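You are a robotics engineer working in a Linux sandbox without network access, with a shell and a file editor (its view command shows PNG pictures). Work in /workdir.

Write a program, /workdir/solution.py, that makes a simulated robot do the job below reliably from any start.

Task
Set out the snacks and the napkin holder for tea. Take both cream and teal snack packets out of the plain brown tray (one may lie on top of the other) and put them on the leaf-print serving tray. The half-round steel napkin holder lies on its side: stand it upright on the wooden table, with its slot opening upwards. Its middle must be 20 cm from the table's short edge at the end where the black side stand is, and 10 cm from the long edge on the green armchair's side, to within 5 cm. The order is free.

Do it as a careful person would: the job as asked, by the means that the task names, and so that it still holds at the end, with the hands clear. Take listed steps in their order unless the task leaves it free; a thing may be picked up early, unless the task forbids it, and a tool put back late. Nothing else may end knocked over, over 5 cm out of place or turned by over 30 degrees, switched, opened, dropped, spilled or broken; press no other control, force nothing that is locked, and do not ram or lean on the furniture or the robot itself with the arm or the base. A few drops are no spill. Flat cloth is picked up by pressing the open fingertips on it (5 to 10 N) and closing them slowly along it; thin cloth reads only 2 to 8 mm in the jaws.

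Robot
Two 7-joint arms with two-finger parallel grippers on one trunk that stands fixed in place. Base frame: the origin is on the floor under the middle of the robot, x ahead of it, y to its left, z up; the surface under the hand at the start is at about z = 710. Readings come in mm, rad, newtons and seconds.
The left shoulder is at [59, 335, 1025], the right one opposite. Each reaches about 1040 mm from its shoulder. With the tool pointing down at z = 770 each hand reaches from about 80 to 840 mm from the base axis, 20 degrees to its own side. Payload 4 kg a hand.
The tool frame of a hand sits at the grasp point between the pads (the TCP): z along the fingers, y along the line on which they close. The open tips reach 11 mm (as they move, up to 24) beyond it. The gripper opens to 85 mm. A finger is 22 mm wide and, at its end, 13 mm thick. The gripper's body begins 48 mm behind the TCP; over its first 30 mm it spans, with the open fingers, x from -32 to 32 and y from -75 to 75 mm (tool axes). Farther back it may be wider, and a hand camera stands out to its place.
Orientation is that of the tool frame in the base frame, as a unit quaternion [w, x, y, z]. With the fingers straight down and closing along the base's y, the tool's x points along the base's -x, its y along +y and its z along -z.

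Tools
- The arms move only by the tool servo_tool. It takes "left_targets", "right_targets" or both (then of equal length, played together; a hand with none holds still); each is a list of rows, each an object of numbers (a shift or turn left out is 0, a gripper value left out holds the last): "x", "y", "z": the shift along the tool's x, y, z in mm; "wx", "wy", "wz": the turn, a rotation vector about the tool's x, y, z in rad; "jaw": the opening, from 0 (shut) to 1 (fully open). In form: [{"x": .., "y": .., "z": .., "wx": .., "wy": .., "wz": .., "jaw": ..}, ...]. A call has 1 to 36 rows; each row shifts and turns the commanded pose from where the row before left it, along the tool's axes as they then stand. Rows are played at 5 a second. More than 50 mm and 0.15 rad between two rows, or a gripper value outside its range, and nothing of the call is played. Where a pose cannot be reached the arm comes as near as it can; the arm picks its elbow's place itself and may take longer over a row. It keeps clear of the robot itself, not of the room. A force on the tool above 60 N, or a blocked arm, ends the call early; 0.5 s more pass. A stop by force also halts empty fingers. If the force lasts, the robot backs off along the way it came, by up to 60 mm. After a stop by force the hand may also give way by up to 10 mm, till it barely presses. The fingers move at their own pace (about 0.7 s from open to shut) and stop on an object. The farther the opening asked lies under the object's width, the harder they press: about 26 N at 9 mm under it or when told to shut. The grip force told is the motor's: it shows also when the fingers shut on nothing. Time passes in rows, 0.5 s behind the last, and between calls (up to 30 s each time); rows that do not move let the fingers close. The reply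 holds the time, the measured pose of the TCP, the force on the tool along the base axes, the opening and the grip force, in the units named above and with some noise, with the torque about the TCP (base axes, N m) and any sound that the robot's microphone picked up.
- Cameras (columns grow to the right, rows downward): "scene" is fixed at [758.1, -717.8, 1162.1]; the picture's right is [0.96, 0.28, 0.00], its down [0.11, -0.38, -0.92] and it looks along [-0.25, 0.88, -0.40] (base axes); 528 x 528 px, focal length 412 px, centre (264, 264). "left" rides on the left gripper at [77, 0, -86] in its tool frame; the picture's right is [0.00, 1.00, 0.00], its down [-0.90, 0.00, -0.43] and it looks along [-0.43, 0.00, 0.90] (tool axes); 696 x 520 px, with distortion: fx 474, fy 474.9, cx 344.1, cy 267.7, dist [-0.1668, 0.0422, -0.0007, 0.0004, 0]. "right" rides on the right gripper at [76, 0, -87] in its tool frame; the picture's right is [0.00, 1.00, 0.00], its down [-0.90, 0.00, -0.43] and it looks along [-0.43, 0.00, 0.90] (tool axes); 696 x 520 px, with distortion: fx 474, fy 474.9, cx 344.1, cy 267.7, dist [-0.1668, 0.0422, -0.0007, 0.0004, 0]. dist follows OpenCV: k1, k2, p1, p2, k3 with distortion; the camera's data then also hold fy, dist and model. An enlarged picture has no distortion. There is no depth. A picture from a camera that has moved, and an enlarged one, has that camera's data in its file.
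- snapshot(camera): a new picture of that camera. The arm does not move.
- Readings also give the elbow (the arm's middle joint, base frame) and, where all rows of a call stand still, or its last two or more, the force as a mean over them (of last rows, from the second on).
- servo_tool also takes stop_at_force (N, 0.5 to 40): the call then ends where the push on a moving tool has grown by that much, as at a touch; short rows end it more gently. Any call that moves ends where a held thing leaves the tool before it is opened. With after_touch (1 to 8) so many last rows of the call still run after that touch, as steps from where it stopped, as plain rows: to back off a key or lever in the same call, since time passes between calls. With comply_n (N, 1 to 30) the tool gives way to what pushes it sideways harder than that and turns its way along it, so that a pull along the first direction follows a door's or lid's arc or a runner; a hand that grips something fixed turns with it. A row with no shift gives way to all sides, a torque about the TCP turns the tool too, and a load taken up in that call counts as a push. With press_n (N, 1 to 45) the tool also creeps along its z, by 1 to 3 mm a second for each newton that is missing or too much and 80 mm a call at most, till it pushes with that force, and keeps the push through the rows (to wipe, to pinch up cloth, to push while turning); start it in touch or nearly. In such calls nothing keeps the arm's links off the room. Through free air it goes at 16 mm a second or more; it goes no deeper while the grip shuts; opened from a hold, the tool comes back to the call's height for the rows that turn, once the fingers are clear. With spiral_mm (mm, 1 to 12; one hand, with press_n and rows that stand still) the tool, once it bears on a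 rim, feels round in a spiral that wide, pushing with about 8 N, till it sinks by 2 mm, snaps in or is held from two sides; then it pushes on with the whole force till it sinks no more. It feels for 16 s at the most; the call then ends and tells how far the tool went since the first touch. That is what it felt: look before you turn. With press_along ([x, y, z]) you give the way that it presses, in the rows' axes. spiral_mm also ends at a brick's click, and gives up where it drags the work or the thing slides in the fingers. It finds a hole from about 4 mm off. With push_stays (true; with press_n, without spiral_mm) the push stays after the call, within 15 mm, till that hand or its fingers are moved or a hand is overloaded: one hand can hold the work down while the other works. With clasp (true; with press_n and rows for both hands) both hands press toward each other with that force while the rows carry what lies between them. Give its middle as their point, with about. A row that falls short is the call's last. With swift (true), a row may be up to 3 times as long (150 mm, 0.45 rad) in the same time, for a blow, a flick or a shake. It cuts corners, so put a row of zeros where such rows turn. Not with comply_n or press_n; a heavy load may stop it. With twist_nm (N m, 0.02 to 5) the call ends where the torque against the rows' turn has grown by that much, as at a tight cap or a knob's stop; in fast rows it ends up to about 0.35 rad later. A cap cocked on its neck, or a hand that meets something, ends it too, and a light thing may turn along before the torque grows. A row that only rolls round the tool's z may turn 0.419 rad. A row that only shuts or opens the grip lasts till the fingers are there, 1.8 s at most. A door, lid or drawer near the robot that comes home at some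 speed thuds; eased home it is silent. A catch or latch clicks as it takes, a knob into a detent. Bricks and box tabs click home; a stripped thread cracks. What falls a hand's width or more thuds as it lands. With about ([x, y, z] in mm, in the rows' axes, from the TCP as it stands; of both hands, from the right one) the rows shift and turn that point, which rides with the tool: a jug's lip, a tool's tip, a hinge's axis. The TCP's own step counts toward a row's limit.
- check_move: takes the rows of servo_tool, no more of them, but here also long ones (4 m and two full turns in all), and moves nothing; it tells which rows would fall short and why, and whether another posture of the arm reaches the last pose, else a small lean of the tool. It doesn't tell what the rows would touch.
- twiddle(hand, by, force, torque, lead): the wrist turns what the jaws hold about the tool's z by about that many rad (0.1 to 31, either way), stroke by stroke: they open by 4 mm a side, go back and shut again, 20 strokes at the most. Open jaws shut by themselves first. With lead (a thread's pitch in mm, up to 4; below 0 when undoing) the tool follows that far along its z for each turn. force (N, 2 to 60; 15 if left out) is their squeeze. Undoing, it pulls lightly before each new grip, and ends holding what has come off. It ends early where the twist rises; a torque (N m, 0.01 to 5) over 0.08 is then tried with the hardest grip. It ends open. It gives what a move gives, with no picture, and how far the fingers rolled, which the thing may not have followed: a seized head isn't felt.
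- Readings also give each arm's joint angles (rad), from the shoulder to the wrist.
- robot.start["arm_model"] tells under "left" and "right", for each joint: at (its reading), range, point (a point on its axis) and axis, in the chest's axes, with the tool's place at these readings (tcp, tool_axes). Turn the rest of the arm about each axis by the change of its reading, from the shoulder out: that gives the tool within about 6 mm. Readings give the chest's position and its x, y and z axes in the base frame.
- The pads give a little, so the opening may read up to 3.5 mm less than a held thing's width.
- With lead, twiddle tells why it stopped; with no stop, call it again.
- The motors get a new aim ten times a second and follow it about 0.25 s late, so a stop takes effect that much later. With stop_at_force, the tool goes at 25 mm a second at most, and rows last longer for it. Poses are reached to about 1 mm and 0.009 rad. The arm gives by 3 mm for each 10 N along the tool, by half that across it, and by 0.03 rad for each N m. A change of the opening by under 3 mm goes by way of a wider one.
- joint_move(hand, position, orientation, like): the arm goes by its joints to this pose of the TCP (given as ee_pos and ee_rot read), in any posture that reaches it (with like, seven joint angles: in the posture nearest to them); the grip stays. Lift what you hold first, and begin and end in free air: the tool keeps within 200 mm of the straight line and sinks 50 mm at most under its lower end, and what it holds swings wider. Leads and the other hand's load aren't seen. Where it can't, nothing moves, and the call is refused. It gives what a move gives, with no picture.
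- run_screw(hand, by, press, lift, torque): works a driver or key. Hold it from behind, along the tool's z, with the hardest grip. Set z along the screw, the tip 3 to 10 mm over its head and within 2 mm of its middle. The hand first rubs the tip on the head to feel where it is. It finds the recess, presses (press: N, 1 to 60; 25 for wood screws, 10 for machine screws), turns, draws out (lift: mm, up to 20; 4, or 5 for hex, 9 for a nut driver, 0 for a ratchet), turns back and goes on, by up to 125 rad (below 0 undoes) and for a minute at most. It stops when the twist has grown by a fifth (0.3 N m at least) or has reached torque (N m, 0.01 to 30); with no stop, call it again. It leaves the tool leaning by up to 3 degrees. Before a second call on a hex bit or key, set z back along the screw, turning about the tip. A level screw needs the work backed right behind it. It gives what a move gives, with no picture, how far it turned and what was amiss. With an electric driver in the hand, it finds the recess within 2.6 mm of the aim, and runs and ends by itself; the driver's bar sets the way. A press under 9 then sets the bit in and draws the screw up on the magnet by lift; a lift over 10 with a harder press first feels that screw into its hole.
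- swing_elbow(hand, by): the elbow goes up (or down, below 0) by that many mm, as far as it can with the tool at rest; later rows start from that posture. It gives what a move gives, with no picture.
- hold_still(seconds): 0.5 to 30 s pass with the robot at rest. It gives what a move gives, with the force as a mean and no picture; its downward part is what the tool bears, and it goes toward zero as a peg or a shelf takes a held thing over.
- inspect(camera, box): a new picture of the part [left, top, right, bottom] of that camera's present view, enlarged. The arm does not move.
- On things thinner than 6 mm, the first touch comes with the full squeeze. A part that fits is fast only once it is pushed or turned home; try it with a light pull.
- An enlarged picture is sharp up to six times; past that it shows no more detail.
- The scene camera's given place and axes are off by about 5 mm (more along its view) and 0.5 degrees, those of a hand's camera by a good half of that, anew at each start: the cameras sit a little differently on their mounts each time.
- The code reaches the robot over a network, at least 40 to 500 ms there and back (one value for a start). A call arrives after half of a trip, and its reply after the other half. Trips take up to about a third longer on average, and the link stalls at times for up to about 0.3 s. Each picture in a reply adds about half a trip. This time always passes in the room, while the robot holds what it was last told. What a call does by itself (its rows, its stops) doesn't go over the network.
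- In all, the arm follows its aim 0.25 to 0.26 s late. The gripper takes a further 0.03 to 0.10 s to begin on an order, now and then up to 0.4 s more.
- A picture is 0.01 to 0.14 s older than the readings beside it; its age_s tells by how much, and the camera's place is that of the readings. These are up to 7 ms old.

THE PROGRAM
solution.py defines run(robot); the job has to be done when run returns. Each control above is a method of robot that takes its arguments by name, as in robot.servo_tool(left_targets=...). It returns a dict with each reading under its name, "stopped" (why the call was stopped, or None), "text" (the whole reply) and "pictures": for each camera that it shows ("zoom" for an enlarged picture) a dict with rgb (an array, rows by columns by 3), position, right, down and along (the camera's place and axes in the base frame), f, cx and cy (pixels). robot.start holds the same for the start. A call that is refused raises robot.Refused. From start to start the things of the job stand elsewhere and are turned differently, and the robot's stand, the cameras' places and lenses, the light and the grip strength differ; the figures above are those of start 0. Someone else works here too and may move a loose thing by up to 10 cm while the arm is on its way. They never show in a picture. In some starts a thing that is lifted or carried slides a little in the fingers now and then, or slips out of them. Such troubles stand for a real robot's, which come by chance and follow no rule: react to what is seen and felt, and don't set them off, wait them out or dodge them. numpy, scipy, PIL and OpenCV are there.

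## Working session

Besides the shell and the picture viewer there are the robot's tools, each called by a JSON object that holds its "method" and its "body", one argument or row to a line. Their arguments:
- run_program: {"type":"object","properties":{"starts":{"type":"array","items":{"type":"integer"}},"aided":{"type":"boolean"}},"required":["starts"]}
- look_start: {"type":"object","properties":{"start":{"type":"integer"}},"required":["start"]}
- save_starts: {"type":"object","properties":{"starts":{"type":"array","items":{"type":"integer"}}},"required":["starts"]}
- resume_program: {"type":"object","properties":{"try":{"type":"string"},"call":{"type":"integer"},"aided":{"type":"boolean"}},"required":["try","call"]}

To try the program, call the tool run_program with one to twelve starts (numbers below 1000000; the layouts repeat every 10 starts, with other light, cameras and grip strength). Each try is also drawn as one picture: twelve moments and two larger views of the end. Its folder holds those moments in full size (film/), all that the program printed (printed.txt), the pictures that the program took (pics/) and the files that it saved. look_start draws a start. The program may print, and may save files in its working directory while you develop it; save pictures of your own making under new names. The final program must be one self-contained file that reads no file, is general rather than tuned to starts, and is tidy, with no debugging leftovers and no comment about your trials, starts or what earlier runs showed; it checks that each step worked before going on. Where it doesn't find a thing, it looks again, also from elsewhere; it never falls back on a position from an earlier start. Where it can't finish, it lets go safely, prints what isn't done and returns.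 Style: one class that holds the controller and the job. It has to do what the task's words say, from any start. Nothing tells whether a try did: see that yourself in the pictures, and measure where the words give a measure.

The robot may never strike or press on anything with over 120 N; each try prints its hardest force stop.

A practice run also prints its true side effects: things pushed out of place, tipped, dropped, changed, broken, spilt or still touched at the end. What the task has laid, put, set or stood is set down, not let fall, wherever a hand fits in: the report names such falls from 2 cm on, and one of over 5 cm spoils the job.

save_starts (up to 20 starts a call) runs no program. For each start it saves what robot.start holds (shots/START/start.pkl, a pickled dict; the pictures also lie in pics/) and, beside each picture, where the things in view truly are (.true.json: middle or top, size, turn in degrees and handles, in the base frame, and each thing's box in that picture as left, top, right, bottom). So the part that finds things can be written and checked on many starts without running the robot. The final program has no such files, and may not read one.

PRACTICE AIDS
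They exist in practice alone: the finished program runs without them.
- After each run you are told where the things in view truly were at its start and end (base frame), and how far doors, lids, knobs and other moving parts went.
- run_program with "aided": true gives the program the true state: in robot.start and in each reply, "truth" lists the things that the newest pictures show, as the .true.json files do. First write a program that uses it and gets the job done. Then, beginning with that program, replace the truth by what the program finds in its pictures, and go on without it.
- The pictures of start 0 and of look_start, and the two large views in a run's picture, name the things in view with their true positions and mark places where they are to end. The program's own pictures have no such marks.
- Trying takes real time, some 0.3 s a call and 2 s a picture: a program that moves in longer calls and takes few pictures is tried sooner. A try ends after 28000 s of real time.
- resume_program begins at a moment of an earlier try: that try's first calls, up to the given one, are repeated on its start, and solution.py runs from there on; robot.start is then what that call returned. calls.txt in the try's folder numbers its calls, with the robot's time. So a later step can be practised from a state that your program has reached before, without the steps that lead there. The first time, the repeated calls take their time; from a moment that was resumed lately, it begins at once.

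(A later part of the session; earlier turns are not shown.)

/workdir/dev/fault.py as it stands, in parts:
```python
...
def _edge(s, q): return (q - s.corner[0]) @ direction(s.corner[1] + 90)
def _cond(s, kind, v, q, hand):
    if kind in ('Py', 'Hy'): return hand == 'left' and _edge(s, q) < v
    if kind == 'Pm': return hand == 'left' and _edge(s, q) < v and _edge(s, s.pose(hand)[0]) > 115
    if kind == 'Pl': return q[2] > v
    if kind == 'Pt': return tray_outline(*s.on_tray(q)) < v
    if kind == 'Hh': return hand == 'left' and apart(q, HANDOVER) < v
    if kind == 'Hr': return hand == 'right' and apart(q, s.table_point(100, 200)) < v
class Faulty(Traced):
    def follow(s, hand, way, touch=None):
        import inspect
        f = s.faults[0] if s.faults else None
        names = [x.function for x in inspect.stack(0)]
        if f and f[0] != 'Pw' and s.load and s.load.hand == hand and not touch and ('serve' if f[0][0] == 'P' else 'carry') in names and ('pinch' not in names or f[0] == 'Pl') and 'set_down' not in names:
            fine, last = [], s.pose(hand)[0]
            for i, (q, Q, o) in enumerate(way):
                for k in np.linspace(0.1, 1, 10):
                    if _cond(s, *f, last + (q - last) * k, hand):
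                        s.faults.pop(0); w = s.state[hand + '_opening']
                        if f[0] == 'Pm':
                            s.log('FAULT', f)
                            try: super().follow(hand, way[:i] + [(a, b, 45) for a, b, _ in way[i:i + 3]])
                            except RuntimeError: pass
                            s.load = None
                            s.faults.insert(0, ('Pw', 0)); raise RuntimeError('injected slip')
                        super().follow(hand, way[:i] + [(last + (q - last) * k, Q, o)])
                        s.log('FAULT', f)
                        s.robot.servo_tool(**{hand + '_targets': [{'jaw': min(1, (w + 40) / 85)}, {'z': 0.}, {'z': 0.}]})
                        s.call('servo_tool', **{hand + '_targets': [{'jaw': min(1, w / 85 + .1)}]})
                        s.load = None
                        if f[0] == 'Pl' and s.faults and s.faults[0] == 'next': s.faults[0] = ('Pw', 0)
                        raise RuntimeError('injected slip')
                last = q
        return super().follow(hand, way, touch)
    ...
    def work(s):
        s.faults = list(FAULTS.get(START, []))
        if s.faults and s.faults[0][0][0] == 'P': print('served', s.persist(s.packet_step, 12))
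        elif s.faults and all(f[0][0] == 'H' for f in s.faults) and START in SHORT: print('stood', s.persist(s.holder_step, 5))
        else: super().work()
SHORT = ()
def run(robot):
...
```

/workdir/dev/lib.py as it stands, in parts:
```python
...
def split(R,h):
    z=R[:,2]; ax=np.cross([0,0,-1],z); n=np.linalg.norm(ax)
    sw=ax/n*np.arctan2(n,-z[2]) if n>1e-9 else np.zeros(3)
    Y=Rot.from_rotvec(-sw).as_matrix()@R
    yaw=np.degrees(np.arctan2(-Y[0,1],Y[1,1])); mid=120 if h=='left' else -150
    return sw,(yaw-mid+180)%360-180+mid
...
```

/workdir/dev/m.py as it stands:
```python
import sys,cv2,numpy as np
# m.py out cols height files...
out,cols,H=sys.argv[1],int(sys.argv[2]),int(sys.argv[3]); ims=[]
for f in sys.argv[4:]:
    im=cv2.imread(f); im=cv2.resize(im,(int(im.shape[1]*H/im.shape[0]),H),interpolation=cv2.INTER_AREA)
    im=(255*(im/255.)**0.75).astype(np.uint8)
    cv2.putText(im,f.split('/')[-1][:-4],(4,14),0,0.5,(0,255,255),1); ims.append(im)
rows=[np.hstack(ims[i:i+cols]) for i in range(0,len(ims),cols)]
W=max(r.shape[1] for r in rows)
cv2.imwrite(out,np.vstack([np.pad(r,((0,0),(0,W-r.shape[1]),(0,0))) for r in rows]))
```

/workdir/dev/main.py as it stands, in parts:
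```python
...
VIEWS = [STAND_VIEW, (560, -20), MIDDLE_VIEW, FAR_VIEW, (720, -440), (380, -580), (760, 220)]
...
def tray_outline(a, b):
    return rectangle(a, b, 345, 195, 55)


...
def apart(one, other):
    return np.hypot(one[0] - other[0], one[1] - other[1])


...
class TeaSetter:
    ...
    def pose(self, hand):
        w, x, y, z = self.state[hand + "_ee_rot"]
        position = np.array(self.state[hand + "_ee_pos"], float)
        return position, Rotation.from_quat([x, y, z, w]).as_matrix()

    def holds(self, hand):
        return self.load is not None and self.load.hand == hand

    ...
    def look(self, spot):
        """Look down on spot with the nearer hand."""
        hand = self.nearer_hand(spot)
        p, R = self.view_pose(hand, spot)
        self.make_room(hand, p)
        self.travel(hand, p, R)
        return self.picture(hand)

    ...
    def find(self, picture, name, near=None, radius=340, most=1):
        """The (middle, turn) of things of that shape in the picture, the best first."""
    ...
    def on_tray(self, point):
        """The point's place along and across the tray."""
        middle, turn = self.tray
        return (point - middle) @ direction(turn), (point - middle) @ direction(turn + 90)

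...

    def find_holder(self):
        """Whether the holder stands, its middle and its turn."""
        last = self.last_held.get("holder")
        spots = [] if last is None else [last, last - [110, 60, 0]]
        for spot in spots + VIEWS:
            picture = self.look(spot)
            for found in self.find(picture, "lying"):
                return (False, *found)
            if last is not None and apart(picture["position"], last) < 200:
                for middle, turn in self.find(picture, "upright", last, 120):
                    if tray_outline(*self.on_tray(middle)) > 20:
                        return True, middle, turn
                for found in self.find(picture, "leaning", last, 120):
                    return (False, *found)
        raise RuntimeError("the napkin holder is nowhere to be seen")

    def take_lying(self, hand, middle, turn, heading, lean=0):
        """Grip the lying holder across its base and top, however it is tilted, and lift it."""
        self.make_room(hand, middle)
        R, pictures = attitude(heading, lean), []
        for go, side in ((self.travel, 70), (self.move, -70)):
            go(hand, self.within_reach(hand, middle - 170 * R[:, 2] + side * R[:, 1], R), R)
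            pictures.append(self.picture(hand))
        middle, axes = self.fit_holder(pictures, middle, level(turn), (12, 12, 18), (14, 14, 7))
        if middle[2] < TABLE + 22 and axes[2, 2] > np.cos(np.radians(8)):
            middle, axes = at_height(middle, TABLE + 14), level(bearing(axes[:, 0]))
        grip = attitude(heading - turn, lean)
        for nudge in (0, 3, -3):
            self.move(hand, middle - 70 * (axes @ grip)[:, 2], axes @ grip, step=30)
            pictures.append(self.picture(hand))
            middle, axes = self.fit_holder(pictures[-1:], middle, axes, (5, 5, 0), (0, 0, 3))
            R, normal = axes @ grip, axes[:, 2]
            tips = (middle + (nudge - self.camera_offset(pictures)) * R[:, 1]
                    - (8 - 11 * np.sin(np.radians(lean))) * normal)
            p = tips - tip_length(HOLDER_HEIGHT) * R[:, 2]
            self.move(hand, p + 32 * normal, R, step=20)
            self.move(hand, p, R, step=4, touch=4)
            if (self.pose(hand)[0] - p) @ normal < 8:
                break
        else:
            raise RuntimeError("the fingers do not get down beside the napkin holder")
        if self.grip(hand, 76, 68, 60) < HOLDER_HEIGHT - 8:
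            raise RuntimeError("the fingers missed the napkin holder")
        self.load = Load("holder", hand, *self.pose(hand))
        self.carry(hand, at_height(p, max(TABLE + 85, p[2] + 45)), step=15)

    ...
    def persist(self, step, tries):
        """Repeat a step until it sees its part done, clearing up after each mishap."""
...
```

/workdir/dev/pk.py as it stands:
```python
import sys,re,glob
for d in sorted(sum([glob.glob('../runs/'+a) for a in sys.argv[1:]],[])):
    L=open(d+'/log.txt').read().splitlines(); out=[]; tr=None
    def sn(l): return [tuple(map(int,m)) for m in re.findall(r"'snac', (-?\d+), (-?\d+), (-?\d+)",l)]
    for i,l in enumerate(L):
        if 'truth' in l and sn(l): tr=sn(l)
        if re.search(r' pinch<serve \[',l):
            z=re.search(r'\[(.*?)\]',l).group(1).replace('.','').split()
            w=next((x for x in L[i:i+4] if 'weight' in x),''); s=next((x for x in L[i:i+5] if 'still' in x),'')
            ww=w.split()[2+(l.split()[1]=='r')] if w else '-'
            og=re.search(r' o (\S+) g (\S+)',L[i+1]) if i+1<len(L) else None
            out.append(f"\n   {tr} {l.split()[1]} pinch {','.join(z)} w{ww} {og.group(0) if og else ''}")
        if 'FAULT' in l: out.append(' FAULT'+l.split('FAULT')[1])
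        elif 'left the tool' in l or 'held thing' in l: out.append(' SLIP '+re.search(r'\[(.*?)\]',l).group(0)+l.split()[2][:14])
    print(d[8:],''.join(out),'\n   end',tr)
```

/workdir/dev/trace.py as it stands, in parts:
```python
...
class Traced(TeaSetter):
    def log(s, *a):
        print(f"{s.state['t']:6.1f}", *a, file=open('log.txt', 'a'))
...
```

```bash
cd /workdir/runs; python - <<'E'
import re,glob,numpy as np
a=[];b=[]
for f in glob.glob('01[89]*/log.txt')+glob.glob('02*/log.txt'):
    L=[l for l in open(f) if ' find ' in l]
    for p,q in zip(L,L[1:]):
        if ' upright ' in q and '[(' in q and ' lying ' in p:
            a.append((float(re.search(r'lying \[([\d.]+)',p).group(1)),re.search(r'upright (\[.*?\])',q).group(1),f[:14],p.split()[2]))
    for p in L:
        m=re.search(r'find (\d+) lying (\[.*?\]) \[\(\[([-\d.]+), ([-\d.]+)',p)
        if m and float(m.group(4))<0: b.append((f[:-8],m.group(1),m.group(2),m.group(3),m.group(4)))
a.sort(reverse=True); print(len(a)); print(*a[:8],sep='\n'); print(np.percentile([x[0] for x in a],[10,50,90]))
print(sorted(float(x[1].strip('[]').split(',')[1]) for x in a)[:10])
print(len(b)); import pickle; pickle.dump(b,open('/tmp/b.pkl','wb'))
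E
cd ../dev; cat s2.py | head -30
```

```text
88
(0.76, '[1.08, 1.14]', '023_start1009/', '24')
(0.76, '[1.07, 1.13]', '023_start1009/', '21')
(0.75, '[1.08, 1.12]', '018_start129/l', '8')
(0.74, '[1.09, 1.13]', '018_start128/l', '8')
(0.73, '[0.88, 1.02]', '018_start143/l', '12')
(0.72, '[1.05, 1.1]', '024_start2019/', '21')
(0.72, '[0.98, 1.06]', '019_start157/l', '41')
(0.72, '[0.96, 0.89]', '018_start128/l', '6')
[0.637 0.69  0.713]
[0.84, 0.89, 0.92, 0.94, 0.96, 0.96, 0.97, 0.99, 0.99, 1.0]
36
import sys,time,glob,pickle
from vis import load,tr
from lib import *
import main as M
class Rb: start={}
class T(M.TeaSetter):
    def scan(s,*a):
        r=super().scan(*a); s.sc.append(float(r[0].max())); return r
    def find(s,*a,**k):
        s.sc=[]; return super().find(*a,**k)
    def call(s,c,**k): return {'pictures':{k['camera']:s.p}}
    def pose(s,h): return s.p['tcp'] if 'tcp' in s.p else s.p['tool']
t=T(Rb)
def pic(p): t.p=p; return t.picture('left')
def foot(p): return p['position']+p['along']*(720-p['position'][2])/p['along'][2]
if __name__=='__main__':
  for f,p in load('009*/*survey.pkl')+load('009*/*corner.pkl')+load('009*/*_tray.pkl'):
    if p['tcp'] is None: continue
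    q=pic(p); out=[]
    for n in M.SHAPES:
        t0=time.time(); r=t.find(q,n,foot(p)); out.append(f"{n} {t.sc[0]:.2f} {[(m[:2].round().tolist(),float(a)) for m,a in r]} {time.time()-t0:.1f}s")
    print(f[14:],*out,sep=' | '); print('     ',[(x['name'][:5],x['centre'][:2],x.get('yaw')) for x in p['truth'] if x['name'][:4] in ('napk','snac','leaf')])
```

```bash
cd /workdir/dev; python - <<'E'
s=open('main.py').read()
a=s.index('    def find_holder'); b=s.index('    def take_lying')
s=s[:a]+'''    def find_holder(self):
        """Whether the holder stands, its middle and its turn."""
        last, nearby = self.last_held.get("holder"), []
        for spot in ([] if last is None else [last, last - [110, 60, 0]]) + VIEWS:
            picture = self.look(spot)
            for found in self.find(picture, "lying"):
                return (False, *found)
            if last is not None and apart(picture["position"], last) < 200:
                nearby.append(picture)
                for middle, turn in self.find(picture, "upright", last, 120):
                    if tray_outline(*self.on_tray(middle)) > 20:
                        return True, middle, turn
        for picture in nearby:
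            for found in self.find(picture, "leaning", last, 200):
                return (False, *found)
        raise RuntimeError("the napkin holder is nowhere to be seen")

'''+s[b:]
open('main.py','w').write(s)
s=open('fault.py').read()
s=s.replace("    if kind == 'Pl'","    if kind == 'Hm': return _edge(s, q) < v and _edge(s, s.pose(hand)[0]) > 95\n    if kind == 'Pl'")
s=s.replace("if f[0] == 'Pm':","if f[0][1] == 'm':").replace("(a, b, 45) for","(a, b, 45 if f[0] == 'Pm' else 85) for").replace("s.faults.insert(0, ('Pw', 0)); raise","s.faults[:0] = [('Pw', 0)] * (f[0] == 'Pm'); raise")
s=s.replace("SHORT = ()","SHORT = range(1000)")
open('fault.py','w').write(s)
E
cat > f1.py <<'E'
FAULTS = {240 + i: [('Hm', 120 - 12 * i), ('Hm', 110 - 12 * ((i + 5) % 12)), [('Hh', 60), ('Hh', 20), ('Hr', 120), ('Hr', 65), ('Hh', 100), ('Hr', 170)][i % 6]] for i in range(12)}
E
cat fault.py | sed -n 10,40p; cat main.py trace.py fault.py f1.py > ../solution.py
```

```text
    if kind == 'Hh': return hand == 'left' and apart(q, HANDOVER) < v
    if kind == 'Hr': return hand == 'right' and apart(q, s.table_point(100, 200)) < v
class Faulty(Traced):
    def follow(s, hand, way, touch=None):
        import inspect
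        f = s.faults[0] if s.faults else None
        names = [x.function for x in inspect.stack(0)]
        if f and f[0] != 'Pw' and s.load and s.load.hand == hand and not touch and ('serve' if f[0][0] == 'P' else 'carry') in names and ('pinch' not in names or f[0] == 'Pl') and 'set_down' not in names:
            fine, last = [], s.pose(hand)[0]
            for i, (q, Q, o) in enumerate(way):
                for k in np.linspace(0.1, 1, 10):
                    if _cond(s, *f, last + (q - last) * k, hand):
                        s.faults.pop(0); w = s.state[hand + '_opening']
                        if f[0][1] == 'm':
                            s.log('FAULT', f)
                            try: super().follow(hand, way[:i] + [(a, b, 45 if f[0] == 'Pm' else 85) for a, b, _ in way[i:i + 3]])
                            except RuntimeError: pass
                            s.load = None
                            s.faults[:0] = [('Pw', 0)] * (f[0] == 'Pm'); raise RuntimeError('injected slip')
                        super().follow(hand, way[:i] + [(last + (q - last) * k, Q, o)])
                        s.log('FAULT', f)
                        s.robot.servo_tool(**{hand + '_targets': [{'jaw': min(1, (w + 40) / 85)}, {'z': 0.}, {'z': 0.}]})
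                        s.call('servo_tool', **{hand + '_targets': [{'jaw': min(1, w / 85 + .1)}]})
                        s.load = None
                        if f[0] == 'Pl' and s.faults and s.faults[0] == 'next': s.faults[0] = ('Pw', 0)
                        raise RuntimeError('injected slip')
                last = q
        return super().follow(hand, way, touch)
    def set_down(s, *a, **k):
        super().set_down(*a, **k)
        if s.faults and s.faults[0][0] == 'Pw': s.faults.pop(0)
```

```bash
cd /workdir/dev; python - <<'E'
s=open('fault.py').read()
s=s.replace("_edge(s, s.pose(hand)[0]) > 95","_edge(s, s.pose(hand)[0]) > v")
s=s.replace("        f = s.faults[0] if s.faults else None\n","        while s.faults and s.faults[0][0] == 'Hm' and s.holds(hand) and _edge(s, s.pose(hand)[0]) < -50: s.faults.pop(0)\n        f = s.faults[0] if s.faults else None\n")
s=s.replace("print('stood', s.persist(s.holder_step, 5))","print('stood', s.persist(s.holder_step, 10))")
s=s.replace("SHORT = range(1000)","SHORT = ()")
open('fault.py','w').write(s)
E
cat main.py trace.py fault.py f1.py > ../solution.py; python -c "import ast;ast.parse(open('../solution.py').read())"
```

```text
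(no output)
```

{"method": "run_program", "body": {
  "starts": [240,241,242,243,244,245,246,247,248,249,250,251],
  "aided": true
}}

```text
start 240: the program ran to its end; ended at 278 s after 111 calls; force stops 0; side effects: none; picture: runs/025_start240/film.png
truly, at the start (base frame, mm): snack packet middle [661.0, 178.0, 742.0], turned 89.0 degrees; serving tray top [436.0, -147.0, 713.0], turned -179.0 degrees; snack packet middle [661.0, 177.0, 723.0], turned 90.0 degrees; napkin holder middle [621.0, 304.0, 725.0], turned 39.0 degrees; leaf-print serving tray middle [436.0, -147.0, 718.0], turned -179.0 degrees; brown tray middle [722.0, 231.0, 731.0], turned -90.0 degrees; tea cup middle [776.0, 233.0, 743.0], turned 10.0 degrees; tea cup middle [824.0, 205.0, 743.0], turned 80.0 degrees; tea cup middle [820.0, 278.0, 743.0], turned -92.0 degrees; tea cup middle [865.0, 251.0, 743.0], turned 87.0 degrees
truly, at the end (base frame, mm): snack packet middle [368.0, -142.0, 727.0]; serving tray top [436.0, -147.0, 713.0], turned -179.0 degrees; snack packet middle [485.0, -139.0, 726.0]; napkin holder middle [880.0, -149.0, 748.0], turned -31.0 degrees; brown tray middle [722.0, 231.0, 731.0], turned -90.0 degrees; tea cup middle [776.0, 233.0, 743.0], turned 10.0 degrees; tea cup middle [820.0, 278.0, 743.0], turned -92.0 degrees; tea cup middle [824.0, 205.0, 743.0], turned 80.0 degrees; tea cup middle [865.0, 251.0, 743.0], turned 87.0 degrees
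Trying again: injected slip
Done: both packets are on the tray and the napkin holder stands at its place.

start 241: the program ran to its end; ended at 307 s after 138 calls; force stops 0; side effects: none; picture: runs/025_start241/film.png
truly, at the start (base frame, mm): snack packet middle [611.0, 178.0, 742.0], turned 89.0 degrees; serving tray top [326.0, -312.0, 713.0], turned -80.0 degrees; snack packet middle [611.0, 177.0, 723.0], turned 90.0 degrees; napkin holder middle [571.0, 304.0, 725.0], turned 39.0 degrees; brown tray middle [672.0, 230.0, 731.0], turned -90.0 degrees; tea cup middle [726.0, 232.0, 743.0], turned 10.0 degrees; tea cup middle [770.0, 277.0, 743.0], turned -92.0 degrees; tea cup middle [774.0, 205.0, 743.0], turned 80.0 degrees; tea cup middle [816.0, 251.0, 743.0], turned 87.0 degrees; leaf-print serving tray middle [326.0, -312.0, 718.0], turned -80.0 degrees
truly, at the end (base frame, mm): snack packet middle [337.0, -367.0, 726.0]; serving tray top [326.0, -312.0, 713.0], turned -80.0 degrees; snack packet middle [305.0, -233.0, 725.0]; napkin holder middle [830.0, -154.0, 748.0], turned -32.0 degrees; tea cup middle [726.0, 232.0, 743.0], turned 10.0 degrees; brown tray middle [672.0, 230.0, 731.0], turned -90.0 degrees; tea cup middle [770.0, 277.0, 743.0], turned -92.0 degrees; tea cup middle [774.0, 205.0, 743.0], turned 80.0 degrees; tea cup middle [816.0, 251.0, 743.0], turned 87.0 degrees
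Trying again: injected slip
Trying again: the napkin holder is no longer where it was seen
Done: both packets are on the tray and the napkin holder stands at its place.

start 242: the program ran to its end; ended at 270 s after 107 calls; force stops 0; side effects: none; picture: runs/025_start242/film.png
truly, at the start (base frame, mm): snack packet middle [611.0, 228.0, 742.0], turned 89.0 degrees; serving tray top [380.0, -209.0, 713.0], turned 82.0 degrees; snack packet middle [611.0, 227.0, 723.0], turned 90.0 degrees; napkin holder middle [571.0, 354.0, 725.0], turned 39.0 degrees; brown tray middle [672.0, 280.0, 731.0], turned -90.0 degrees; tea cup middle [726.0, 282.0, 743.0], turned 10.0 degrees; leaf-print serving tray middle [380.0, -209.0, 718.0], turned 82.0 degrees; tea cup middle [770.0, 327.0, 743.0], turned -92.0 degrees; tea cup middle [774.0, 255.0, 743.0], turned 80.0 degrees; tea cup middle [816.0, 301.0, 743.0], turned 87.0 degrees
truly, at the end (base frame, mm): snack packet middle [381.0, -267.0, 725.0]; serving tray top [380.0, -209.0, 713.0], turned 82.0 degrees; snack packet middle [408.0, -138.0, 725.0]; napkin holder middle [836.0, -98.0, 748.0], turned -163.0 degrees; tea cup middle [726.0, 282.0, 743.0], turned 10.0 degrees; brown tray middle [672.0, 280.0, 731.0], turned -90.0 degrees; tea cup middle [774.0, 255.0, 743.0], turned 80.0 degrees; tea cup middle [770.0, 327.0, 743.0], turned -92.0 degrees; tea cup middle [816.0, 301.0, 743.0], turned 87.0 degrees
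Trying again: injected slip
Done: both packets are on the tray and the napkin holder stands at its place.

start 243: the program ran to its end; ended at 316 s after 127 calls; force stops 0; side effects: none; picture: runs/025_start243/film.png
truly, at the start (base frame, mm): snack packet middle [661.0, 178.0, 742.0], turned 89.0 degrees; serving tray top [544.0, -134.0, 713.0], turned -177.0 degrees; snack packet middle [661.0, 177.0, 723.0], turned 90.0 degrees; napkin holder middle [621.0, 304.0, 725.0], turned 39.0 degrees; brown tray middle [722.0, 230.0, 731.0], turned -90.0 degrees; tea cup middle [776.0, 232.0, 743.0], turned 10.0 degrees; tea cup middle [820.0, 277.0, 743.0], turned -92.0 degrees; leaf-print serving tray middle [544.0, -134.0, 718.0], turned -177.0 degrees; tea cup middle [824.0, 205.0, 743.0], turned 80.0 degrees; tea cup middle [866.0, 251.0, 743.0], turned 87.0 degrees
truly, at the end (base frame, mm): snack packet middle [499.0, -132.0, 723.0]; serving tray top [544.0, -134.0, 713.0], turned -177.0 degrees; snack packet middle [632.0, -139.0, 727.0]; napkin holder middle [887.0, -154.0, 748.0], turned -167.0 degrees; brown tray middle [722.0, 230.0, 731.0], turned -90.0 degrees; tea cup middle [776.0, 232.0, 743.0], turned 10.0 degrees; tea cup middle [820.0, 277.0, 743.0], turned -92.0 degrees; tea cup middle [824.0, 205.0, 743.0], turned 80.0 degrees; leaf-print serving tray middle [544.0, -134.0, 718.0], turned -177.0 degrees; tea cup middle [866.0, 251.0, 743.0], turned 87.0 degrees
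Trying again: stopped in row 3 (left hand): the held thing left the tool
Trying again: injected slip
Done: both packets are on the tray and the napkin holder stands at its place.

start 244: the program ran to its end; ended at 293 s after 128 calls; force stops 0; side effects: none; picture: runs/025_start244/film.png
truly, at the start (base frame, mm): snack packet middle [661.0, 178.0, 742.0], turned 89.0 degrees; serving tray top [399.0, -288.0, 713.0], turned -75.0 degrees; snack packet middle [661.0, 177.0, 723.0], turned 90.0 degrees; napkin holder middle [621.0, 304.0, 725.0], turned 39.0 degrees; table top [751.0, -720.0, 710.0], turned -90.0 degrees; leaf-print serving tray middle [399.0, -288.0, 718.0], turned -75.0 degrees; brown tray middle [722.0, 230.0, 731.0], turned -90.0 degrees; tea cup middle [776.0, 232.0, 743.0], turned 10.0 degrees; tea cup middle [820.0, 277.0, 743.0], turned -92.0 degrees; tea cup middle [824.0, 205.0, 743.0], turned 80.0 degrees
truly, at the end (base frame, mm): snack packet middle [429.0, -342.0, 726.0]; serving tray top [399.0, -288.0, 713.0], turned -75.0 degrees; snack packet middle [391.0, -206.0, 723.0]; napkin holder middle [877.0, -151.0, 748.0], turned -167.0 degrees; brown tray middle [722.0, 230.0, 731.0], turned -90.0 degrees; tea cup middle [776.0, 232.0, 743.0], turned 10.0 degrees; tea cup middle [820.0, 277.0, 743.0], turned -92.0 degrees; tea cup middle [824.0, 205.0, 743.0], turned 80.0 degrees; tea cup middle [866.0, 251.0, 743.0], turned 87.0 degrees
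Trying again: injected slip
Trying again: stopped in row 6 (left hand): the held thing left the tool
Done: both packets are on the tray and the napkin holder stands at its place.

start 245: the program ran to its end; ended at 351 s after 143 calls; force stops 0; side effects: none; picture: runs/025_start245/film.png
truly, at the start (base frame, mm): snack packet middle [611.0, 178.0, 742.0], turned 89.0 degrees; serving tray top [315.0, -451.0, 713.0], turned -90.0 degrees; snack packet middle [611.0, 177.0, 723.0], turned 90.0 degrees; napkin holder middle [571.0, 304.0, 725.0], turned 39.0 degrees; table top [701.0, -720.0, 710.0], turned -90.0 degrees; brown tray middle [672.0, 230.0, 731.0], turned -90.0 degrees; tea cup middle [726.0, 232.0, 743.0], turned 10.0 degrees; tea cup middle [774.0, 205.0, 743.0], turned 80.0 degrees; leaf-print serving tray middle [315.0, -451.0, 718.0], turned -90.0 degrees; tea cup middle [770.0, 277.0, 743.0], turned -92.0 degrees; tea cup middle [816.0, 251.0, 743.0], turned 87.0 degrees; placemat middle [657.0, -525.0, 710.0]
truly, at the end (base frame, mm): snack packet middle [316.0, -510.0, 725.0]; serving tray top [315.0, -451.0, 713.0], turned -90.0 degrees; snack packet middle [313.0, -372.0, 727.0]; napkin holder middle [834.0, -150.0, 748.0], turned 148.0 degrees; tea cup middle [726.0, 232.0, 743.0], turned 10.0 degrees; brown tray middle [672.0, 230.0, 731.0], turned -90.0 degrees; tea cup middle [770.0, 277.0, 743.0], turned -92.0 degrees; tea cup middle [774.0, 205.0, 743.0], turned 80.0 degrees; tea cup middle [816.0, 251.0, 743.0], turned 87.0 degrees
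Trying again: the napkin holder is no longer where it was seen
Trying again: stopped in row 6 (left hand): the held thing left the tool
Trying again: injected slip
Done: both packets are on the tray and the napkin holder stands at its place.

start 246: the program ran to its end; ended at 269 s after 115 calls; force stops 0; side effects: none; picture: runs/025_start246/film.png
truly, at the start (base frame, mm): snack packet middle [661.0, 228.0, 742.0], turned 89.0 degrees; serving tray top [366.0, -337.0, 713.0], turned -96.0 degrees; snack packet middle [661.0, 227.0, 723.0], turned 90.0 degrees; napkin holder middle [621.0, 354.0, 725.0], turned 39.0 degrees; leaf-print serving tray middle [366.0, -337.0, 718.0], turned -96.0 degrees; brown tray middle [722.0, 281.0, 731.0], turned -90.0 degrees; tea cup middle [776.0, 283.0, 743.0], turned 10.0 degrees; tea cup middle [820.0, 328.0, 743.0], turned -92.0 degrees; tea cup middle [824.0, 255.0, 743.0], turned 80.0 degrees; tea cup middle [865.0, 301.0, 743.0], turned 87.0 degrees
truly, at the end (base frame, mm): snack packet middle [362.0, -391.0, 727.0]; serving tray top [366.0, -337.0, 713.0], turned -96.0 degrees; snack packet middle [364.0, -252.0, 727.0]; napkin holder middle [881.0, -102.0, 748.0], turned 152.0 degrees; brown tray middle [722.0, 280.0, 731.0], turned -90.0 degrees; tea cup middle [776.0, 283.0, 743.0], turned 10.0 degrees; tea cup middle [824.0, 255.0, 743.0], turned 80.0 degrees; tea cup middle [820.0, 328.0, 743.0], turned -92.0 degrees
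Trying again: the napkin holder is no longer where it was seen
Trying again: injected slip
Done: both packets are on the tray and the napkin holder stands at its place.

start 247: the program ran to its end; ended at 386 s after 183 calls; force stops 0; side effects: none; picture: runs/025_start247/film.png
truly, at the start (base frame, mm): snack packet middle [661.0, 178.0, 742.0], turned 89.0 degrees; serving tray top [437.0, -159.0, 713.0], turned 89.0 degrees; snack packet middle [661.0, 177.0, 723.0], turned 90.0 degrees; napkin holder middle [621.0, 304.0, 725.0], turned 39.0 degrees; leaf-print serving tray middle [437.0, -159.0, 718.0], turned 89.0 degrees; brown tray middle [722.0, 230.0, 731.0], turned -90.0 degrees; tea cup middle [776.0, 232.0, 743.0], turned 10.0 degrees; tea cup middle [820.0, 277.0, 743.0], turned -92.0 degrees; tea cup middle [824.0, 205.0, 743.0], turned 80.0 degrees
truly, at the end (base frame, mm): snack packet middle [438.0, -219.0, 726.0]; serving tray top [437.0, -159.0, 713.0], turned 89.0 degrees; snack packet middle [435.0, -85.0, 726.0]; napkin holder middle [883.0, -158.0, 748.0], turned -31.0 degrees; brown tray middle [722.0, 230.0, 731.0], turned -90.0 degrees; tea cup middle [776.0, 232.0, 743.0], turned 10.0 degrees; tea cup middle [820.0, 277.0, 743.0], turned -92.0 degrees; tea cup middle [824.0, 205.0, 743.0], turned 80.0 degrees; tea cup middle [866.0, 251.0, 743.0], turned 87.0 degrees
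Trying again: stopped in row 9 (left hand): the held thing left the tool
Trying again: stopped in row 14 (left hand): the held thing left the tool
Trying again: stopped in row 6 (right hand): the held thing left the tool
Trying again: stopped in row 8 (left hand): the held thing left the tool
Done: both packets are on the tray and the napkin holder stands at its place.

start 248: the program ran to its end; ended at 257 s after 107 calls; force stops 0; side effects: none; picture: runs/025_start248/film.png
truly, at the start (base frame, mm): snack packet middle [611.0, 228.0, 742.0], turned 89.0 degrees; serving tray top [390.0, -161.0, 713.0], turned 88.0 degrees; snack packet middle [611.0, 227.0, 723.0], turned 90.0 degrees; napkin holder middle [571.0, 354.0, 725.0], turned 39.0 degrees; leaf-print serving tray middle [390.0, -161.0, 718.0], turned 88.0 degrees; brown tray middle [672.0, 280.0, 731.0], turned -90.0 degrees; tea cup middle [726.0, 282.0, 743.0], turned 10.0 degrees; tea cup middle [774.0, 255.0, 743.0], turned 80.0 degrees; tea cup middle [770.0, 327.0, 743.0], turned -92.0 degrees; placemat middle [657.0, -475.0, 710.0]; tea cup middle [816.0, 301.0, 743.0], turned 87.0 degrees
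truly, at the end (base frame, mm): snack packet middle [385.0, -212.0, 725.0]; serving tray top [390.0, -161.0, 713.0], turned 88.0 degrees; snack packet middle [401.0, -76.0, 726.0]; napkin holder middle [834.0, -99.0, 748.0], turned -163.0 degrees; tea cup middle [726.0, 282.0, 743.0], turned 10.0 degrees; brown tray middle [672.0, 280.0, 731.0], turned -90.0 degrees; tea cup middle [774.0, 255.0, 743.0], turned 80.0 degrees; tea cup middle [770.0, 327.0, 743.0], turned -92.0 degrees; tea cup middle [816.0, 301.0, 743.0], turned 87.0 degrees
Trying again: injected slip
Done: both packets are on the tray and the napkin holder stands at its place.

start 249: the program ran to its end; ended at 295 s after 117 calls; force stops 0; side effects: none; picture: runs/025_start249/film.png
truly, at the start (base frame, mm): snack packet middle [611.0, 228.0, 742.0], turned 89.0 degrees; serving tray top [342.0, -347.0, 713.0], turned -78.0 degrees; snack packet middle [611.0, 227.0, 723.0], turned 90.0 degrees; napkin holder middle [571.0, 354.0, 725.0], turned 39.0 degrees; table top [701.0, -670.0, 710.0], turned -90.0 degrees; brown tray middle [672.0, 280.0, 731.0], turned -90.0 degrees; tea cup middle [726.0, 282.0, 743.0], turned 10.0 degrees; tea cup middle [770.0, 327.0, 743.0], turned -92.0 degrees; tea cup middle [774.0, 255.0, 743.0], turned 80.0 degrees; leaf-print serving tray middle [342.0, -347.0, 718.0], turned -78.0 degrees; tea cup middle [816.0, 301.0, 743.0], turned 87.0 degrees; placemat middle [657.0, -475.0, 710.0]
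truly, at the end (base frame, mm): snack packet middle [356.0, -413.0, 725.0]; serving tray top [342.0, -347.0, 713.0], turned -78.0 degrees; snack packet middle [343.0, -279.0, 723.0]; napkin holder middle [837.0, -103.0, 748.0], turned -163.0 degrees; table top [701.0, -670.0, 710.0], turned -90.0 degrees; tea cup middle [726.0, 282.0, 743.0], turned 10.0 degrees; brown tray middle [672.0, 280.0, 731.0], turned -90.0 degrees; tea cup middle [774.0, 255.0, 743.0], turned 80.0 degrees; tea cup middle [770.0, 327.0, 743.0], turned -92.0 degrees; tea cup middle [816.0, 301.0, 743.0], turned 87.0 degrees
Trying again: the napkin holder is no longer where it was seen
Trying again: injected slip
Done: both packets are on the tray and the napkin holder stands at its place.

start 250: the program ran to its end; ended at 453 s after 185 calls; force stops 0; side effects: none; picture: runs/025_start250/film.png
truly, at the start (base frame, mm): snack packet middle [661.0, 178.0, 742.0], turned 89.0 degrees; serving tray top [436.0, -147.0, 713.0], turned -179.0 degrees; snack packet middle [661.0, 177.0, 723.0], turned 90.0 degrees; napkin holder middle [621.0, 304.0, 725.0], turned 39.0 degrees; leaf-print serving tray middle [436.0, -147.0, 718.0], turned -179.0 degrees; brown tray middle [722.0, 230.0, 731.0], turned -90.0 degrees; tea cup middle [776.0, 232.0, 743.0], turned 10.0 degrees; tea cup middle [820.0, 277.0, 743.0], turned -92.0 degrees; tea cup middle [824.0, 205.0, 743.0], turned 80.0 degrees; tea cup middle [866.0, 251.0, 743.0], turned 87.0 degrees
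truly, at the end (base frame, mm): snack packet middle [348.0, -164.0, 722.0]; serving tray top [436.0, -153.0, 713.0], turned 179.0 degrees; snack packet middle [476.0, -149.0, 725.0]; napkin holder middle [885.0, -155.0, 748.0], turned -31.0 degrees; brown tray middle [722.0, 230.0, 731.0], turned -90.0 degrees; tea cup middle [776.0, 232.0, 743.0], turned 10.0 degrees; tea cup middle [820.0, 277.0, 743.0], turned -92.0 degrees; tea cup middle [824.0, 205.0, 743.0], turned 80.0 degrees; tea cup middle [866.0, 251.0, 743.0], turned 87.0 degrees
Trying again: injected slip
Trying again: stopped in row 12 (left hand): the held thing left the tool
Done: both packets are on the tray and the napkin holder stands at its place.

start 251: the program ran to its end; ended at 267 s after 122 calls; force stops 0; side effects: none; picture: runs/025_start251/film.png
truly, at the start (base frame, mm): snack packet middle [611.0, 178.0, 742.0], turned 89.0 degrees; serving tray top [326.0, -312.0, 713.0], turned -80.0 degrees; snack packet middle [611.0, 177.0, 723.0], turned 90.0 degrees; napkin holder middle [571.0, 304.0, 725.0], turned 39.0 degrees; leaf-print serving tray middle [326.0, -312.0, 718.0], turned -80.0 degrees; brown tray middle [672.0, 231.0, 731.0], turned -90.0 degrees; placemat middle [658.0, -525.0, 710.0]; tea cup middle [726.0, 233.0, 743.0], turned 10.0 degrees; tea cup middle [774.0, 205.0, 743.0], turned 80.0 degrees; tea cup middle [770.0, 278.0, 743.0], turned -92.0 degrees; tea cup middle [815.0, 251.0, 743.0], turned 87.0 degrees
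truly, at the end (base frame, mm): snack packet middle [338.0, -367.0, 726.0]; serving tray top [326.0, -312.0, 713.0], turned -80.0 degrees; snack packet middle [316.0, -235.0, 726.0]; napkin holder middle [829.0, -152.0, 748.0], turned -167.0 degrees; tea cup middle [726.0, 233.0, 743.0], turned 10.0 degrees; brown tray middle [672.0, 230.0, 731.0], turned -90.0 degrees; tea cup middle [770.0, 278.0, 743.0], turned -92.0 degrees; tea cup middle [774.0, 205.0, 743.0], turned 80.0 degrees; tea cup middle [815.0, 251.0, 743.0], turned 87.0 degrees
Trying again: the napkin holder slipped out
Trying again: injected slip
Done: both packets are on the tray and the napkin holder stands at its place.
```

```bash
cd /workdir/dev; awk '$1>150' ../runs/025_start250/log.txt | grep "find \|FAULT\|LET GO\|left the\|pinch<serve \|set_down\|fit " | grep -v "tray" | sed -e 's/ el \[[^]]*\]//;s/ F \[[^]]*\]//' | cut -c1-130; sed -i "s/s.faults\[0\]\[0\] == 'Hm' and s.holds(hand) and/s.faults[0][0] == 'Hm' and s.holds(hand) and s.load.thing == 'holder' and/" fault.py;  python pk.py '025_start250'
```

```text
 155.2    find 15 packet [0.73, 0.77, 0.2] [([344.0, -152.0, 735.0], 9.0)]
 155.2    find 16 packet [0.17] []
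 160.8    find 17 packet [0.2] []
 164.3    find 18 packet [0.22] []
 169.8    find 19 packet [0.17] []
 173.5    find 20 packet [0.18] []
 177.4    find 21 packet [0.15] []
 180.8    find 22 packet [0.18] []
 190.9    find 23 packet [0.74, 0.76, 0.22] [([340.0, -152.0, 735.0], 9.0)]
 193.4    find 24 packet [0.77, 0.78, 0.34] [([339.0, -151.0, 735.0], 9.0)]
 204.6 r pinch<serve [ 340. -152.  760.] M0.05 o 4.4 g 19.7 
 215.3 r move<set_down [ 474. -145.  752.] M0.02 o 4.4 g 19.2 12 (right hand): the force on the tool changed by as mu
 217.4 r grip<set_down [ 474. -144.  750.] M0.02 o 59.9 g 0.0 
 224.8    find 25 packet [0.99, 1.02, 0.58, 0.64] [([324.0, -172.0, 735.0], -3.0), ([479.0, -156.0, 735.0], 272.0)]
 224.8    find 26 packet [0.17] []
 229.8    find 27 packet [0.24] []
 233.1    find 28 packet [0.86, 0.96, 0.15] [([326.0, -176.0, 735.0], -4.0)]
 241.4    find 29 packet [0.96, 0.99, 0.52, 0.56] [([320.0, -172.0, 735.0], -3.0), ([470.0, -160.0, 735.0], 271.0)]
 244.1    find 30 packet [0.9, 0.92, 0.36] [([319.0, -171.0, 735.0], -2.0)]
 261.0 r pinch<serve [ 320. -172.  745.] M0.03 o 5.8 g 22.8 
 269.6 r move<set_down [ 350. -151.  749.] M0.03 o 0.8 g 3.7 
 272.1 r grip<set_down [ 350. -151.  749.] M0.03 o 60.2 g 0.1 
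 279.7    find 31 packet [0.84, 0.92, 0.61, 0.64] [([351.0, -156.0, 735.0], -3.0), ([479.0, -157.0, 735.0], 272.0)]
 279.7    find 32 packet [0.18] []
 279.7    find 33 lying [1.2, 1.1] [([621.0, 307.0, 735.0], 219.0)]
 300.2    fit [34, 35] 1.11 [620.5, 298.8, 732.3] [-141.0, 0.4, 2.9] from [621.0, 307.0, 735.0] -141
 303.7    fit [36] 1.22 [620.0, 298.2, 732.3] [-140.9, 0.4, 2.9] from [620.0, 299.0, 732.0] -141
 319.4 FAULT ('Hh', 100)
 322.0 LET GO
 333.7    find 37 lying [1.19, 1.29] [([621.0, -47.0, 735.0], 288.0)]
 345.1    fit [38, 39] 1.16 [623.0, -50.5, 727.9] [-71.4, 0.6, 4.7] from [621.0, -47.0, 735.0] -72
 348.5    fit [40] 0.91 [623.2, -49.3, 724.0] [-71.6, 0.0, 0.0] from [623.0, -51.0, 724.0] -71
 361.0 l move<carry [671. -97. 802.] M0.05 o 60.1 g 0.0 12 (left hand): the held thing left the tool; the comma
 361.0 LET GO
 371.0    find 41 lying [1.25, 1.35] [([672.0, -82.0, 735.0], 332.0)]
 382.5    fit [42, 43] 1.29 [669.5, -83.2, 718.7] [-28.5, -1.0, 2.7] from [672.0, -82.0, 735.0] -28
 386.3    fit [44] 0.66 [668.0, -82.3, 724.0] [-28.2, 0.0, 0.0] from [670.0, -83.0, 724.0] -29
 424.6 l move<set_down [ 842. -129.  746.] M0.05 o 22.8 g 38.2 11 (left hand): the force on the tool changed by as muc
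 426.9 l grip<set_down [ 842. -129.  746.] M0.07 o 51.9 g 0.0 
 438.8    find 45 lying [0.74] []
 438.8    find 45 upright [1.06, 1.07] [([885.0, -155.0, 718.0], 149.0)]
 445.1    find 46 packet [0.86, 0.93, 0.62, 0.61] [([351.0, -159.0, 735.0], 354.0), ([480.0, -163.0, 735.0], 266.0)]
 445.1    find 47 packet [0.17] []
 452.6    find 48 lying [0.76] []
 452.6    find 48 upright [1.05, 1.07] [([885.0, -155.0, 718.0], 149.0)]
025_start250 
   [(661, 178, 742), (661, 177, 723)] l pinch 658,175,759 w-0.55  o 4.7 g 13.8
   [(415, -140, 726), (661, 177, 723)] l pinch 667,176,758 w-  o 85.2 g 0.0
   [(415, -140, 726), (661, 177, 723)] l pinch 664,174,746 w-0.67  o 5.2 g 14.2
   [(345, -165, 722), (368, -145, 739)] r pinch 340,-152,760 w-0.59  o 4.4 g 19.3
   [(321, -174, 724), (476, -142, 725)] r pinch 320,-172,745 w-0.41  o 3.2 g 5.7 FAULT ('Hh', 100) SLIP [671. -97. 802.]move<carry 
   end [(348, -164, 722), (476, -149, 725)]
```

```bash
cd /workdir/dev; awk '$1>55 && $1<156' ../runs/025_start250/log.txt | grep -v "travel\|still\|weight" | sed -e 's/ el \[[^]]*\]//;s/ F \[[^]]*\]//' -e "s/('napk[^)]*), //" | cut -c1-150 | uniq -f1; R=../runs/025_start250; python m.py v.png 3 400 $R/x07.png $R/x08.png $R/x09.png $R/x13.png $R/x14.png $R/x15.png
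```

```text
  56.6 l move<pinch [658. 175. 790.] M0.04 o 4.7 g 13.8 
  59.9 l move<serve [658. 175. 813.] M0.02 o 4.7 g 12.8 
  62.2 l move<serve [655. -19. 812.] M0.04 o 4.7 g 10.9 
  62.2    truth [('snac', 656, -16, 786, None), ('snac', 661, 177, 723, None), ('leaf', 436, -147, 718, -179.0)]
  62.2    find 7 tray [0.98, 1.13] [([436.0, -150.0, 725.0], 1.0)]
  66.4 l move<serve [ 375. -148.  794.] M0.04 o 4.7 g 11.7 
  66.4    truth [('snac', 377, -146, 768, None), ('snac', 661, 177, 723, None), ('leaf', 436, -147, 718, -179.0)]
  66.4    find 8 tray [0.92, 1.06] [([436.0, -150.0, 725.0], 1.0)]
  71.2 l move<set_down [ 379. -148.  747.] M0.06 o 5.4 g 11.2 
  73.2 l grip<set_down [ 378. -148.  745.] M0.04 o 59.4 g 0.1 
  75.0 l move<back_off [ 381. -148.  815.] M0.02 o 59.4 g 0.1 
  85.1    truth [('snac', 415, -140, 726, None), ('snac', 661, 177, 723, None), ('leaf', 436, -147, 718, -179.0)]
  85.1    find 9 tray [1.06, 1.21] [([439.0, -145.0, 725.0], 2.0)]
  85.1    find 9 packet [0.65, 0.66, 0.18] [([410.0, -203.0, 735.0], 181.0)]
  85.1    truth [('snac', 415, -140, 726, None), ('snac', 661, 177, 723, None), ('leaf', 436, -147, 718, -179.0)]
  85.1    find 10 packet [1.16, 1.19, 0.17] [([662.0, 180.0, 735.0], -1.0)]
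  98.1    truth [('snac', 415, -140, 726, None), ('snac', 661, 177, 723, None), ('napk', 621, 304, 725, 39.0)]
  98.1    find 11 packet [1.16, 1.18, 0.17] [([665.0, 175.0, 735.0], -1.0)]
 100.6 l move<aim_at_packet [666. 229. 823.] M0.04 o 85.0 g 0.1 
 100.6    truth [('snac', 415, -140, 726, None), ('snac', 661, 177, 723, None), ('napk', 621, 304, 725, 39.0)]
 100.6    find 12 packet [1.16, 1.11, 0.13] [([666.0, 175.0, 735.0], -1.0)]
 103.2 l move<pinch [663. 176. 795.] M0.03 o 85.0 g 0.1 
 107.8 l move<pinch [665. 175. 743.] M0.02 o 85.0 g 0.0 
 112.3 l pinch<serve [667. 176. 758.] M0.03 o 6.1 g 0.1 
 113.7 l move<pinch [665. 174. 795.] M0.05 o 85.2 g 0.0 
 119.0 l move<pinch [664. 175. 735.] M0.02 o 85.2 g 0.4 22 (left hand): the force on the tool changed by as muc
 121.0 l pinch<serve<packet_step<persist [664. 175. 732.] M0.02 o 85.2 g 0.0 
 125.0 l pinch<serve [664. 174. 746.] M0.05 o 5.9 g 14.4 
 126.8 l move<pinch [664. 176. 777.] M0.03 o 5.2 g 14.2 
 130.2 l move<serve [664. 174. 813.] M0.03 o 5.2 g 13.2 
 132.5 l move<serve [661. -18. 810.] M0.02 o 5.2 g 13.3 
 132.5    truth [('snac', 415, -140, 726, None), ('snac', 659, -16, 787, None), ('leaf', 436, -147, 718, -179.0)]
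 132.5    find 13 tray [1.01, 1.12] [([436.0, -150.0, 725.0], 1.0)]
 136.5 l move<serve [ 377. -145.  793.] M0.08 o 5.2 g 13.6 
 136.5    truth [('snac', 368, -165, 724, None), ('snac', 377, -143, 768, None), ('leaf', 436, -147, 718, -179.0)]
 136.5    find 14 tray [0.91, 1.0] [([436.0, -150.0, 725.0], 1.0)]
 141.2 l move<set_down [ 378. -150.  753.] M0.01 o 5.2 g 14.0 13 (left hand): the force on the tool changed by as muc
 143.2 l grip<set_down [ 377. -150.  752.] M0.04 o 59.7 g 0.3 
 145.1 l move<back_off [ 378. -150.  824.] M0.06 o 59.7 g 0.1 
 155.2    truth [('snac', 345, -165, 722, None), ('snac', 368, -145, 739, None), ('leaf', 436, -147, 718, -179.0)]
 155.2    find 15 tray [1.01, 1.14] [([439.0, -147.0, 725.0], 2.0)]
 155.2    find 15 packet [0.73, 0.77, 0.2] [([344.0, -152.0, 735.0], 9.0)]
 155.2    truth [('snac', 345, -165, 722, None), ('snac', 368, -145, 739, None), ('leaf', 436, -147, 718, -179.0)]
 155.2    find 16 packet [0.17] []
```

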